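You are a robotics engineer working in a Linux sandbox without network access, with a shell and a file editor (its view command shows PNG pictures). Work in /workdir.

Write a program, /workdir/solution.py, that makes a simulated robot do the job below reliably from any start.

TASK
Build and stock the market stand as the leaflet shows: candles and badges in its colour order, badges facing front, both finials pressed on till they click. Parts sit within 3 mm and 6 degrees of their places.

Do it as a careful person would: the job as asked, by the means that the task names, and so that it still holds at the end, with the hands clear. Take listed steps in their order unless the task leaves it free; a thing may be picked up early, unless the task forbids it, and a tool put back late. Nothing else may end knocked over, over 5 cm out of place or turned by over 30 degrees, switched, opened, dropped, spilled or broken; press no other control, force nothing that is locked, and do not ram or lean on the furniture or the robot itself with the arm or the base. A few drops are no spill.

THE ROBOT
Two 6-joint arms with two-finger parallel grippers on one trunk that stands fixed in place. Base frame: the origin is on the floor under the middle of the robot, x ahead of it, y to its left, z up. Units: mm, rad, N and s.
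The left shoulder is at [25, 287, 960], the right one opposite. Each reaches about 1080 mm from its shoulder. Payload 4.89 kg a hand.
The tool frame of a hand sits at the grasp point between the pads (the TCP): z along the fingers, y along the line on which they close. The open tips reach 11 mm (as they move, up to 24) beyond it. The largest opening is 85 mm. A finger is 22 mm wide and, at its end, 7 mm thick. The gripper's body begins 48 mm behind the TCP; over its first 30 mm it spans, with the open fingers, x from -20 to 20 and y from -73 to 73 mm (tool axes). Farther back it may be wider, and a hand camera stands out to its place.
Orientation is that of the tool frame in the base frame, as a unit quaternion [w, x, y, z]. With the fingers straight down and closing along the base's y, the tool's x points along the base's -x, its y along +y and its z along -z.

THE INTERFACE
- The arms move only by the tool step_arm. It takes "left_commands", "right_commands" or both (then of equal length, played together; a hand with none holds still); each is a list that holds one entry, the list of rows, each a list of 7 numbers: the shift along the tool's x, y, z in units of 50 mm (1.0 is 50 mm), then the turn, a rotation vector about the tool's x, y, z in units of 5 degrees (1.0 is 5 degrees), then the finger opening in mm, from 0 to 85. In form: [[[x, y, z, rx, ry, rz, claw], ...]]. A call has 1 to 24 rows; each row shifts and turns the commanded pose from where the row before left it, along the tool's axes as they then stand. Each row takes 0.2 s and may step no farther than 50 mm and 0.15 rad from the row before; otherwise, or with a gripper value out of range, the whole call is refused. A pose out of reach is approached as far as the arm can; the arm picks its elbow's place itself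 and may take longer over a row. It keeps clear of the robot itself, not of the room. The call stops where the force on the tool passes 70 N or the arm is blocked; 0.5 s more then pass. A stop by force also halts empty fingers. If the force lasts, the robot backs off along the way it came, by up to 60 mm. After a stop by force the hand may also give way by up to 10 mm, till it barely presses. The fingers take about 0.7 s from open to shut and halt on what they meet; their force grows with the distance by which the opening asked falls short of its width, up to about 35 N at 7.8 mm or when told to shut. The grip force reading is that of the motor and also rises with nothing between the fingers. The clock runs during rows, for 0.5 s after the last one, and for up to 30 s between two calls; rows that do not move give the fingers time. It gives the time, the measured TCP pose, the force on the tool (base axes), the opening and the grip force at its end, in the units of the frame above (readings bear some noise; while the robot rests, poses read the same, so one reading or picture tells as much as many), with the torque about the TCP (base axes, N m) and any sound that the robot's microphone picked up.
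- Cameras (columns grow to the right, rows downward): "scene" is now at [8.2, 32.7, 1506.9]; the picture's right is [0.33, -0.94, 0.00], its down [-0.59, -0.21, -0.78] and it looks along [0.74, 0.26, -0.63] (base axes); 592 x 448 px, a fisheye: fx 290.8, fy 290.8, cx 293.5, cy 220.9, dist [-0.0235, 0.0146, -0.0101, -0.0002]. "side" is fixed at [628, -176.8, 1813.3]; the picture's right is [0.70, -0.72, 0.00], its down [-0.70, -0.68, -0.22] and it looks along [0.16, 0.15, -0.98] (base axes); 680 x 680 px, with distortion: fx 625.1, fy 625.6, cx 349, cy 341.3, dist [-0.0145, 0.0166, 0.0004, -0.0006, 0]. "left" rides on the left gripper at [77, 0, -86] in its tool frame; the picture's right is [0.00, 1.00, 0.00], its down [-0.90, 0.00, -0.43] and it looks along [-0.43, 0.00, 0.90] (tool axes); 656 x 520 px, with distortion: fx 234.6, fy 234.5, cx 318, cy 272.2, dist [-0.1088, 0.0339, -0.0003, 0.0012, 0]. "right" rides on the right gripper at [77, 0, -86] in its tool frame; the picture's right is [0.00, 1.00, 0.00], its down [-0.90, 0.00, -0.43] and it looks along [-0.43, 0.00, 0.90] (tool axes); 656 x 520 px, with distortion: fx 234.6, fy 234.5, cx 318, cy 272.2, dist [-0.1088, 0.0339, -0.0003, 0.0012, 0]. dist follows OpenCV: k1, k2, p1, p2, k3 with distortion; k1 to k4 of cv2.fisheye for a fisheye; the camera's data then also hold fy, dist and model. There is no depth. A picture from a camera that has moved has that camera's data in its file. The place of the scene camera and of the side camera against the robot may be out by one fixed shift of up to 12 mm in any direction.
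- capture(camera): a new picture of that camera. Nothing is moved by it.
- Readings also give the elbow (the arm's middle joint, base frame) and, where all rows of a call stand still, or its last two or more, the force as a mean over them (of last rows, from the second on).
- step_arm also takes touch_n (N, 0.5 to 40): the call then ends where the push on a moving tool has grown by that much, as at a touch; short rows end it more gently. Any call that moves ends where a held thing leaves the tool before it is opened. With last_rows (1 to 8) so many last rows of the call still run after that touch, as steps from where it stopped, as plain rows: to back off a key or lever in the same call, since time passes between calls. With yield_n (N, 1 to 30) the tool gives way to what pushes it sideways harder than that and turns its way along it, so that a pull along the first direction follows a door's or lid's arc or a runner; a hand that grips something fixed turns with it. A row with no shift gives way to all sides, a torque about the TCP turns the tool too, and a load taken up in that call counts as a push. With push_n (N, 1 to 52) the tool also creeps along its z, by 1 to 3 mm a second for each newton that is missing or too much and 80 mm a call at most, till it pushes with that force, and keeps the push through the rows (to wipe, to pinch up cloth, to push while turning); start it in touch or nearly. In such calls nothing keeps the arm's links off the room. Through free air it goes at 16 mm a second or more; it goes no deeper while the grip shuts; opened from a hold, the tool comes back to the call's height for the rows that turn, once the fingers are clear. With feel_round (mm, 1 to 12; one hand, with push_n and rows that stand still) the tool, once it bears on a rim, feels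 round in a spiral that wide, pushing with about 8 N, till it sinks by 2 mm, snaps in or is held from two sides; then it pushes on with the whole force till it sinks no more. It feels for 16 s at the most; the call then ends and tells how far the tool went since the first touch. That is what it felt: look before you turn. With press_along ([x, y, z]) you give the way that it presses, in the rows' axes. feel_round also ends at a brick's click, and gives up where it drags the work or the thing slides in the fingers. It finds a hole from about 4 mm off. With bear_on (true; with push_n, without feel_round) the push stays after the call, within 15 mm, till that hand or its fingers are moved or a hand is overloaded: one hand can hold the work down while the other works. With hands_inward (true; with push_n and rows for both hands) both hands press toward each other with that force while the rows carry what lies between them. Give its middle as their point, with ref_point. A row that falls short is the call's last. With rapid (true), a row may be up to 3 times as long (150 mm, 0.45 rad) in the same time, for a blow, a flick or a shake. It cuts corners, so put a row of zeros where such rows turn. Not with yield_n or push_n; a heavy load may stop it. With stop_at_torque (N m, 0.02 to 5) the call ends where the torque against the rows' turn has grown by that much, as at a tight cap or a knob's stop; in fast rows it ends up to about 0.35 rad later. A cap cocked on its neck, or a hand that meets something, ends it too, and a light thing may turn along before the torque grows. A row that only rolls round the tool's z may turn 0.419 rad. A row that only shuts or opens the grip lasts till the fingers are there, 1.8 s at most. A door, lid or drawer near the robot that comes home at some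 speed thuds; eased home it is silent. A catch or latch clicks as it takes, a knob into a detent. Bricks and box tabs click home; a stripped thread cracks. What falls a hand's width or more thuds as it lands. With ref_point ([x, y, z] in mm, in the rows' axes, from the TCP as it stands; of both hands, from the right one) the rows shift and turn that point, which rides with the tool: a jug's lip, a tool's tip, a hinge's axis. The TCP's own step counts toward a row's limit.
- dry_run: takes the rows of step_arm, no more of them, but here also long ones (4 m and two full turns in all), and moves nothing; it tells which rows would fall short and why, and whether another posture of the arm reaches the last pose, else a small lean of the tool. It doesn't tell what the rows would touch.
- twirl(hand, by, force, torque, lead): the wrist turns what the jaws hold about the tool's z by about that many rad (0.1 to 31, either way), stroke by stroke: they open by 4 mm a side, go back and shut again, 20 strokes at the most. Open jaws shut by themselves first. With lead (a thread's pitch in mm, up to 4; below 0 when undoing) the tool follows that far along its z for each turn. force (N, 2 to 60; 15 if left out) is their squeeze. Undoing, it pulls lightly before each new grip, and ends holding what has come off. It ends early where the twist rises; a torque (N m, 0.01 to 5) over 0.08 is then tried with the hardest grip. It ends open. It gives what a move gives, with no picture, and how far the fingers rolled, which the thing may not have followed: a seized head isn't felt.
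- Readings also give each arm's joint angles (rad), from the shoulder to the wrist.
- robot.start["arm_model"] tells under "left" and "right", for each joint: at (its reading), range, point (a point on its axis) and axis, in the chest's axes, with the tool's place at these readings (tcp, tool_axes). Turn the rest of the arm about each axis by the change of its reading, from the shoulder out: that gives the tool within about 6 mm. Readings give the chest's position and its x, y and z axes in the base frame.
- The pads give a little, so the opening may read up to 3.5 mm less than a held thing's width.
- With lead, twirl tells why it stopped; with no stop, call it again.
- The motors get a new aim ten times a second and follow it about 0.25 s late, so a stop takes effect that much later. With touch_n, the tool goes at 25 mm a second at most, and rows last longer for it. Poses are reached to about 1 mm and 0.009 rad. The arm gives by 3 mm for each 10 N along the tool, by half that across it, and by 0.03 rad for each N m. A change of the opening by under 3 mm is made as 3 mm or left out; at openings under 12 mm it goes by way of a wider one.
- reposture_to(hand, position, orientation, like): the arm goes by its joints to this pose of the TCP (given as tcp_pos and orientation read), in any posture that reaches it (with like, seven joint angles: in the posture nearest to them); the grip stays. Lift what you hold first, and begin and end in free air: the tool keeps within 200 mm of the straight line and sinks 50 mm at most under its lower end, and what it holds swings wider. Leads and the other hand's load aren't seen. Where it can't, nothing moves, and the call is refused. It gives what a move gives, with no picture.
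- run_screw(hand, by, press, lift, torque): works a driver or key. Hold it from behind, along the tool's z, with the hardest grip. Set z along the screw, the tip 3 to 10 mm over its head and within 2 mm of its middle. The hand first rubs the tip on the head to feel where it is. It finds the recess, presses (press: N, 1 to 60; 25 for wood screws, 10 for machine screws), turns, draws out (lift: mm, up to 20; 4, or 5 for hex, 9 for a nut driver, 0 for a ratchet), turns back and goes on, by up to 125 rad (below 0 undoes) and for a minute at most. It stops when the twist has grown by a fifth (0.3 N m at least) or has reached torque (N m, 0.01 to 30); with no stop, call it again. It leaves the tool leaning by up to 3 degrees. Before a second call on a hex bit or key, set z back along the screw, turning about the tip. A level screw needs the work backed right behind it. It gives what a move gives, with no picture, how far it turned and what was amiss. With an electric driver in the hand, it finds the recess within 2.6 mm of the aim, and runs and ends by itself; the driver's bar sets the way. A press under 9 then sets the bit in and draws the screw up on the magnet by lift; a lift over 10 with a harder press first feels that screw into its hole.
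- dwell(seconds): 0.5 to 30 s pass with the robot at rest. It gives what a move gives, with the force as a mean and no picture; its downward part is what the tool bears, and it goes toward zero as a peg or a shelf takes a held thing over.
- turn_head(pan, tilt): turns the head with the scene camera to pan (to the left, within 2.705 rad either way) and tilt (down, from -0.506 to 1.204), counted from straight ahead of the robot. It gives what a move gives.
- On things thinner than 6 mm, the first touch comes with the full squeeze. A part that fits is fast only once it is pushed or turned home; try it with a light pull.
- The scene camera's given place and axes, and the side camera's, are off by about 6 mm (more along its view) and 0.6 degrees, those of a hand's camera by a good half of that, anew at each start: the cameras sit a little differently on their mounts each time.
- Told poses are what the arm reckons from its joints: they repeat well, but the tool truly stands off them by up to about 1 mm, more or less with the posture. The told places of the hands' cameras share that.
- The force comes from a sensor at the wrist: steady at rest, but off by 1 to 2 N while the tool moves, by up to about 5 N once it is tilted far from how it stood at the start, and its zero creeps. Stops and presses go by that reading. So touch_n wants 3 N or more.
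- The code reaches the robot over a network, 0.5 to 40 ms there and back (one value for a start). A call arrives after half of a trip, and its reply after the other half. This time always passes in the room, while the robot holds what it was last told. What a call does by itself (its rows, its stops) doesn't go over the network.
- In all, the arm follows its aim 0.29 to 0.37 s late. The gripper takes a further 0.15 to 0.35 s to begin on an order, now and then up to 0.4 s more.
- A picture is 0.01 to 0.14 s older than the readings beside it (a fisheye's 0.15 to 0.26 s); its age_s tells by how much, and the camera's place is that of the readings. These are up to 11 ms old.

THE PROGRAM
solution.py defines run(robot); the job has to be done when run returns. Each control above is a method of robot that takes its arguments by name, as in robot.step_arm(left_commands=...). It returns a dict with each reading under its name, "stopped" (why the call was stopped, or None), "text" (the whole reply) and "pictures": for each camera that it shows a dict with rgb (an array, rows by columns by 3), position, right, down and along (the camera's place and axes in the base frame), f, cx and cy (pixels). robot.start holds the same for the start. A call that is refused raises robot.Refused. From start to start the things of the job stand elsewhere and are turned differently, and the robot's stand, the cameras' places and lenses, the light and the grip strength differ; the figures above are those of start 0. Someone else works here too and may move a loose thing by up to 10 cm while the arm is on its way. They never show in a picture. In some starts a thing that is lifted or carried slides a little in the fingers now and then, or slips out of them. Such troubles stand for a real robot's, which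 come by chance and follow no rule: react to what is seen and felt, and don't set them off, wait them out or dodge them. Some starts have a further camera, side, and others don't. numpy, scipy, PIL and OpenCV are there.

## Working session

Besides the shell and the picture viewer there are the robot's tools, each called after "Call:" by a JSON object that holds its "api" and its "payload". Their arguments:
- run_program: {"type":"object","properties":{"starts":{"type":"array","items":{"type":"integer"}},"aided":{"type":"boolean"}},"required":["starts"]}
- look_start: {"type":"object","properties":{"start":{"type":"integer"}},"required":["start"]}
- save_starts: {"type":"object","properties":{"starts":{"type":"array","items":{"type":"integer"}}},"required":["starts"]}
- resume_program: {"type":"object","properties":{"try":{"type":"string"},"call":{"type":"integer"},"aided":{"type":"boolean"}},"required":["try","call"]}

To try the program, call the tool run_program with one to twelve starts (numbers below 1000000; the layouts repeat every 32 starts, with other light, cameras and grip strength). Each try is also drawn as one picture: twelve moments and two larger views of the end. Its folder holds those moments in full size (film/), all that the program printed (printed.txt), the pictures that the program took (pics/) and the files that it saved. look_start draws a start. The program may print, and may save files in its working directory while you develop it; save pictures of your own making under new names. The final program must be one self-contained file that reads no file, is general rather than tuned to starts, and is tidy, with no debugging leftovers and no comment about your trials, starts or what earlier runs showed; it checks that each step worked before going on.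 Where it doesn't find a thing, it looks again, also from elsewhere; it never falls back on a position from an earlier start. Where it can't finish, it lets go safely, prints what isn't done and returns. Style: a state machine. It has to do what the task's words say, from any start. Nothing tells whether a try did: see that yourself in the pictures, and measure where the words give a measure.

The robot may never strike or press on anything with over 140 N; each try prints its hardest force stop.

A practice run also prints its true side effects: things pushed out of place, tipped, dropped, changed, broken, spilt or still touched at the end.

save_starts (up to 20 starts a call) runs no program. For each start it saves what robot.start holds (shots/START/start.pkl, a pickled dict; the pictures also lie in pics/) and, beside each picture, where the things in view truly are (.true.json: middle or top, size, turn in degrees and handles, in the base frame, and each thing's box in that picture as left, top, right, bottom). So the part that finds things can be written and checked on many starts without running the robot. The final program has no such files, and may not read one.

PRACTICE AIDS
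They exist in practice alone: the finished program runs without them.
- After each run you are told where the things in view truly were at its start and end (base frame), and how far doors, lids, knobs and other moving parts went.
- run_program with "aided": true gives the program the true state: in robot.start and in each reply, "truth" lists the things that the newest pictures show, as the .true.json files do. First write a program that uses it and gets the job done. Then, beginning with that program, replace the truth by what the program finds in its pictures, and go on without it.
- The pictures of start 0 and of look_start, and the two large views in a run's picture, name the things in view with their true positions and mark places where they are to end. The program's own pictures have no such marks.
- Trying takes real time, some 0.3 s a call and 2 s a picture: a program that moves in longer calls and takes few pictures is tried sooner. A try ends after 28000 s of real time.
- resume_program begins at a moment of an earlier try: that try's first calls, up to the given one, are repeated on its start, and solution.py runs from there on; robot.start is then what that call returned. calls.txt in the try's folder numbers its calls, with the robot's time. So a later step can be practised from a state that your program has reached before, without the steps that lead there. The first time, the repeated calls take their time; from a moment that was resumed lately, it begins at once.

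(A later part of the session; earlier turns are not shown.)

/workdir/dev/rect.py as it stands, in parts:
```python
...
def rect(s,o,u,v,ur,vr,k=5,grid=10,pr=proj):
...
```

View /workdir/v/a.png

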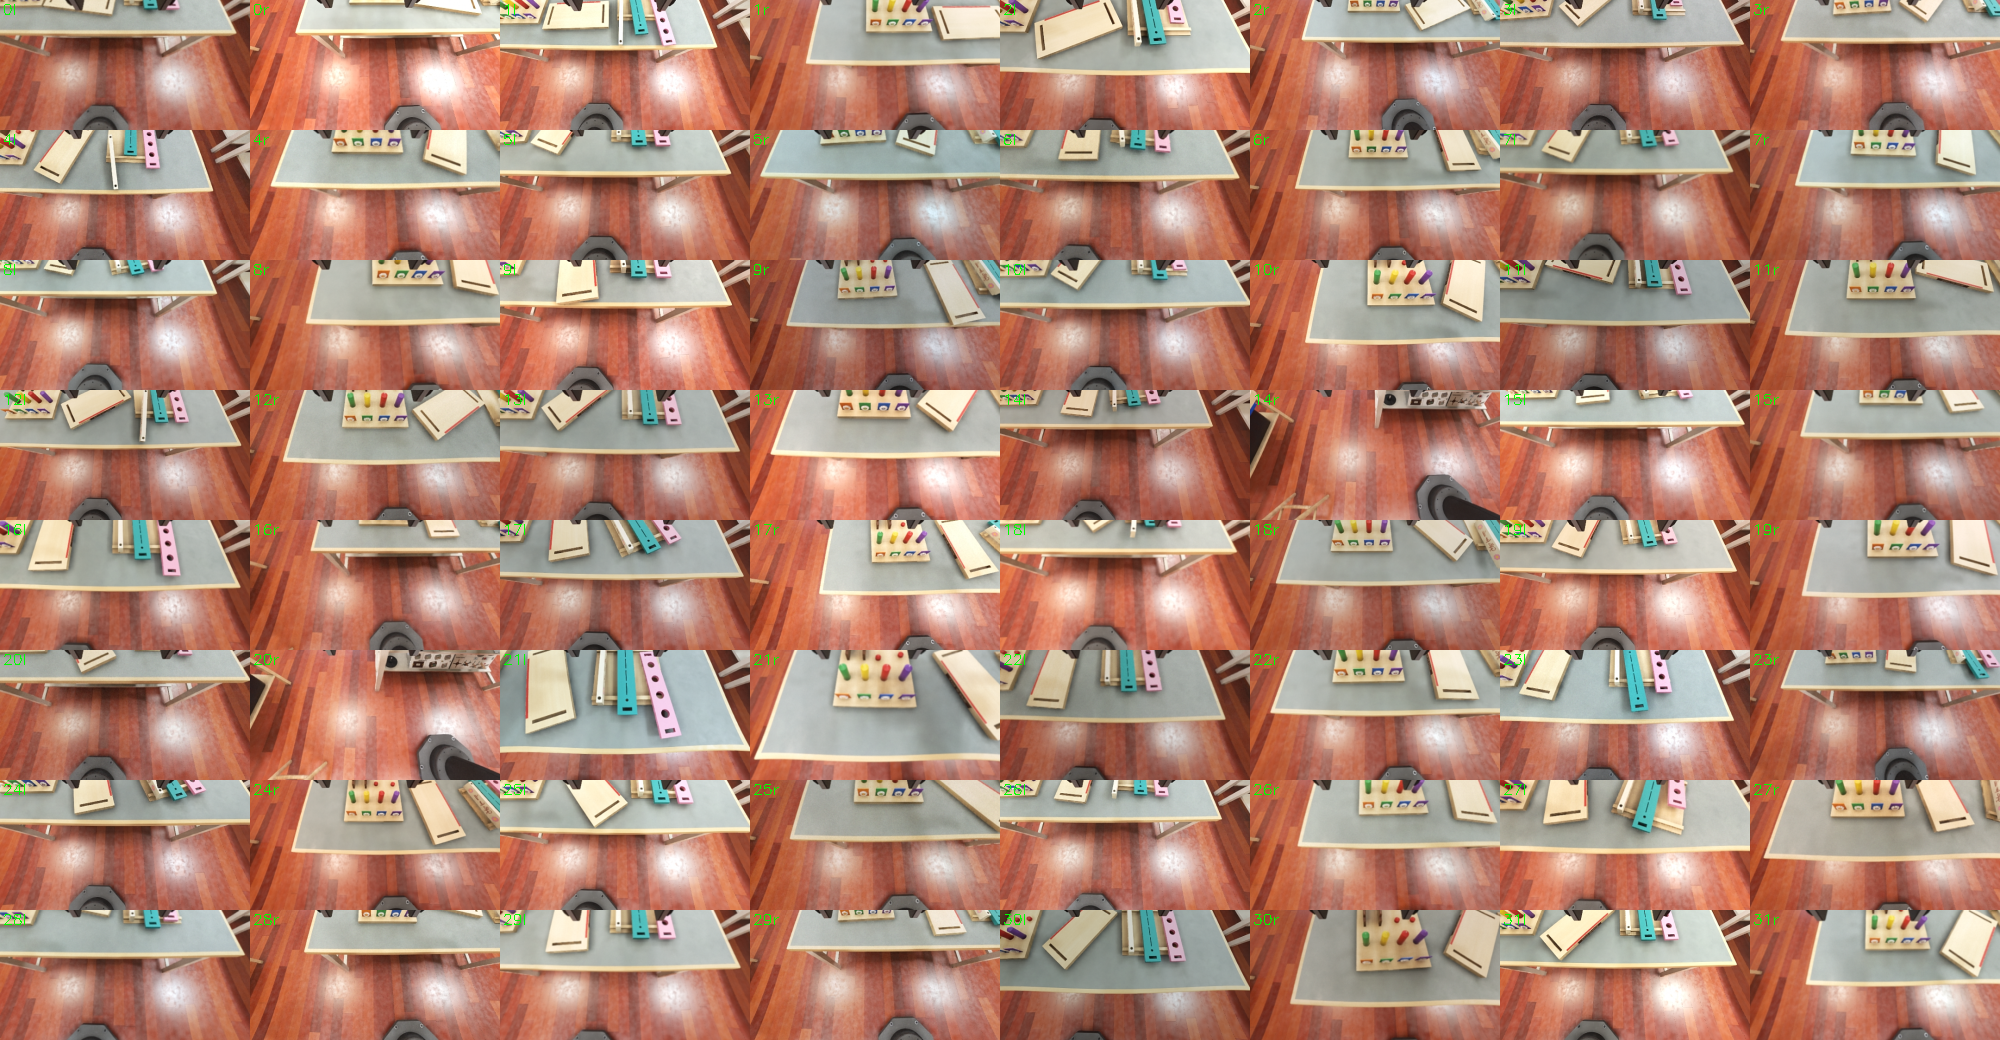

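View /workdir/v/b.png

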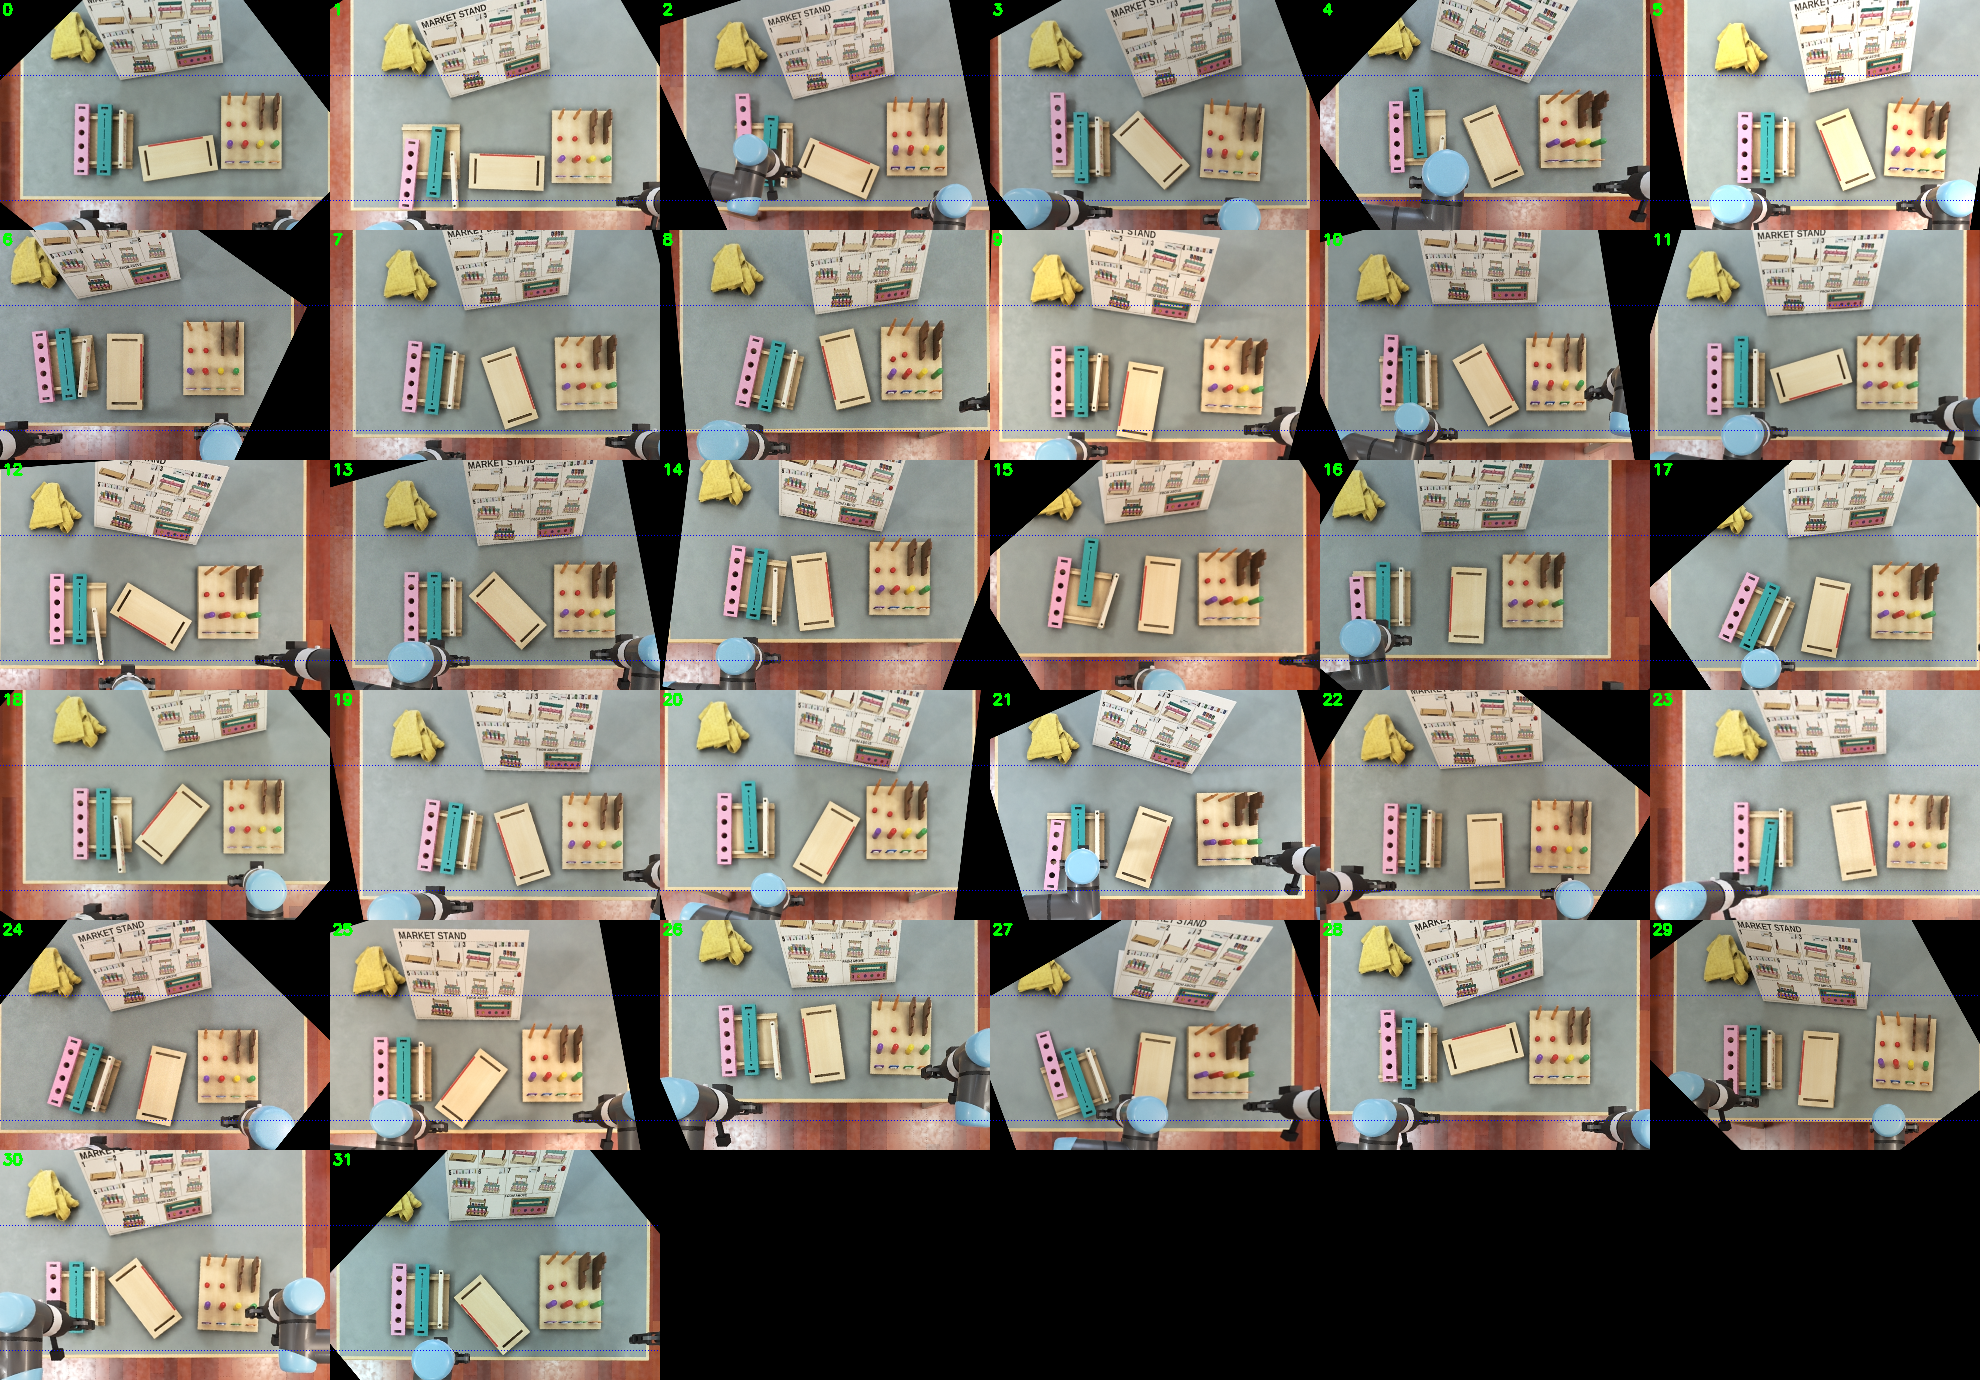

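```bash
cd /workdir; python3 - <<'E'
import pickle,cv2,numpy as np
sh=pickle.load(open('runs/004_start0/shots.pkl','rb'))
ims=[]
for i,s in enumerate(sh):
    im=cv2.resize(s['rgb'][:,:,::-1],(246,195),interpolation=cv2.INTER_AREA); cv2.putText(im,f"{i}",(2,14),0,.5,(0,255,0),2); ims.append(im)
while len(ims)%8: ims.append(ims[0]*0)
cv2.imwrite('v/a.png',np.vstack([np.hstack(ims[i:i+8]) for i in range(0,len(ims),8)]))
for i,s in enumerate(sh): print(i,s['tag'],s['position'].round(),s['along'].round(2),end=' | ')
E
```

```text
0  [ 725. -299. 1086.] [ 0.43 -0.   -0.9 ] | 1  [ 725. -299. 1086.] [ 0.43 -0.   -0.9 ] | 2  [ 724. -299. 1016.] [ 0.43  0.   -0.9 ] | 3  [ 825. -299. 1017.] [ 0.43 -0.   -0.9 ] | 4  [ 859. -280.  985.] [ 0.71 -0.   -0.7 ] | 5  [ 588. -298.  877.] [ 0.91 -0.   -0.42] | 6  [ 576. -299.  807.] [ 0.94 -0.   -0.33] | 7  [ 725. -299. 1037.] [ 0.43  0.   -0.9 ] | 8  [ 900. -525. 1037.] [-0.    0.43 -0.9 ] | 9  [ 899. -594.  869.] [ 0.01  0.94 -0.34] | 10  [ 900. -594.  796.] [-0.01  0.97 -0.25] | 11  [ 898. -556. 1036.] [ 0.    0.43 -0.9 ] | 12  [ 724. -199. 1085.] [ 0.43 -0.   -0.9 ] | 13  [ 774.  -12. 1037.] [ 0.43 -0.   -0.9 ] | 14  [755. -13. 936.] [ 0.43  0.   -0.9 ] | 15  [ 774. -129.  907.] [ 0.43 -0.   -0.9 ] | 16  [744.  81. 905.] [ 0.43 -0.   -0.9 ] | 17  [ 744.    0. 1036.] [ 0.43 -0.   -0.9 ] | 18  [585. -18. 808.] [ 0.94 -0.   -0.34] | 19  [ 725.  -19. 1086.] [ 0.43 -0.   -0.9 ] | 20  [ 872.  -47. 1042.] [ 0.8   0.   -0.61] | 21  [ 935. -100.  959.] [ 0.94  0.   -0.34] | 22  [934. -56. 957.] [ 0.94 -0.   -0.33] | 23  [ 622. -348. 1134.] [ 0.44 -0.   -0.9 ] | 24  [ 804.  289. 1067.] [ 0.43  0.   -0.9 ] | 25  [824. 290. 965.] [ 0.43 -0.01 -0.9 ] | 26  [742. 320. 916.] [ 0.44  0.   -0.9 ] | 27  [864. 319. 916.] [ 0.43 -0.   -0.9 ] | 28  [773. 203.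 986.] [ 0.43 -0.   -0.9 ] | 29  [838. -36. 939.] [ 0.08  0.8  -0.59] | 30  [842. -27. 885.] [ 0.05  0.87 -0.48] | 31  [ 774.  102. 1036.] [ 0.43 -0.01 -0.9 ] | 32  [795. 414. 938.] [ 0.41 -0.71 -0.57] | 33  [850. 414. 837.] [ 0.   -0.94 -0.33] | 34  [ 774.  320. 1036.] [ 0.43  0.   -0.9 ] | 35  [546. 291. 806.] [ 0.94 -0.   -0.33] | 36  [ 584.  291. 1086.] [ 0.43 -0.01 -0.9 ] | 
```

View /workdir/v/a.png

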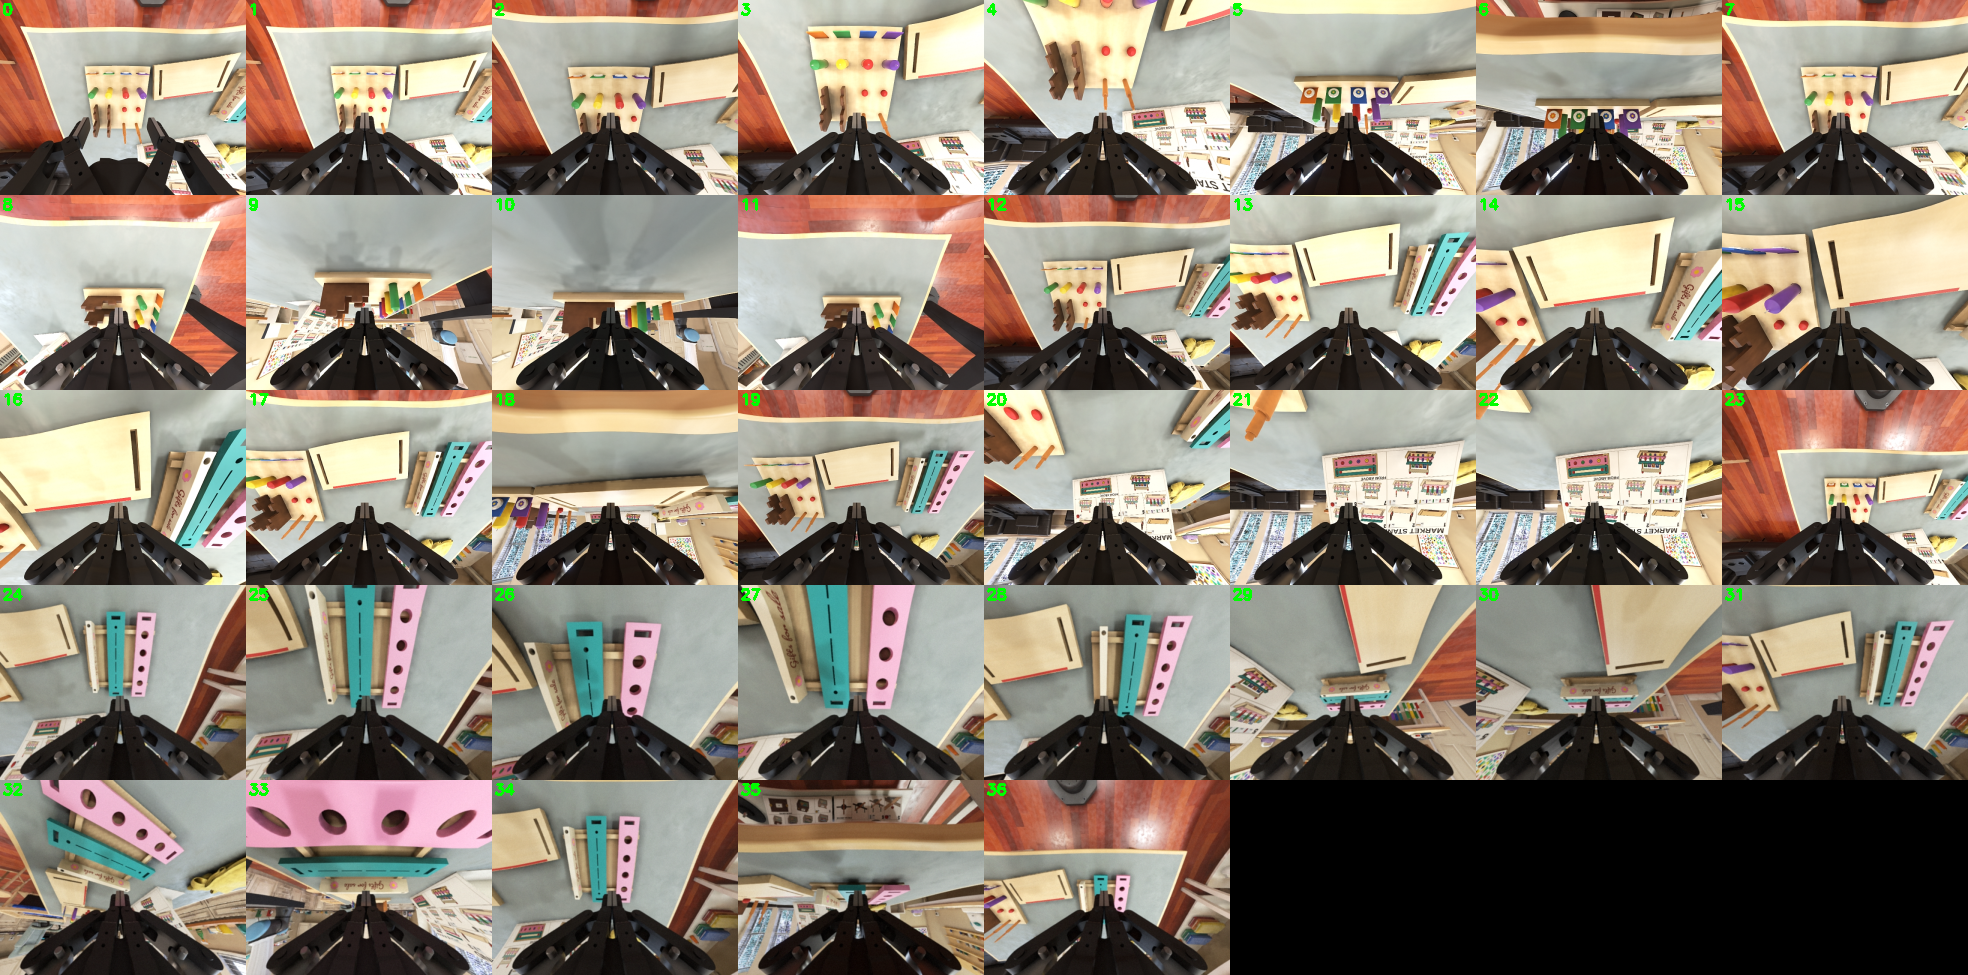

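```bash
cd /workdir; cat > dev/leaf0.py <<'E'
import sys; sys.path.insert(0,'dev')
from rect import *
d=pickle.load(open('shots/0/start.pkl','rb')); p=d['pictures']['side']
def ray(p,uv):
    K=np.array([[p['f'],0,p['cx']],[0,p['fy'],p['cy']],[0,0,1]]); n=cv2.undistortPoints(np.array([[uv]],float),K,np.array(p['dist']))[0,0]
    return n[0]*p['right']+n[1]*p['down']+p['along']
def onz(p,uv,z): r=ray(p,uv); return p['position']+r*(z-p['position'][2])/r[2]
a,b=onz(p,(367,152),741),onz(p,(559,271),741); u=(b-a)/np.linalg.norm(b-a)
r=ray(p,(668,133)); c=p['position']+r*((b-p['position'])@u)/(r@u)
print(a,b,np.linalg.norm(b-a),c,np.linalg.norm(c-b),np.degrees(np.arccos((c-b)[2]/np.linalg.norm(c-b))))
sh=pickle.load(open('runs/004_start0/shots.pkl','rb'))
n=np.cross([0,0,1],u)
ims=[]
for lean in (25,):
    v=np.array([0,0,1])*np.cos(np.radians(lean))+n*np.sin(np.radians(lean))
    s5=pickle.load(open('runs/005_start0/shots.pkl','rb'))
    for s in (p,sh[21],sh[22],s5[21]): ims.append(rect(s,(a+b)/2,u,v,(-210,210),(-20,340),2.2,grid=0))
cv2.imwrite('v/a.png',np.vstack([np.hstack(ims[:2]),np.hstack(ims[2:])]))
E
python3 dev/leaf0.py
```

```text
[1087.13699009  221.70114931  741.        ] [1158.57497861 -190.70440899  741.        ] 418.54716666978493 [1302.93753377 -165.69754293  999.36925965] 297.01946907767575 29.556098540275897
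```

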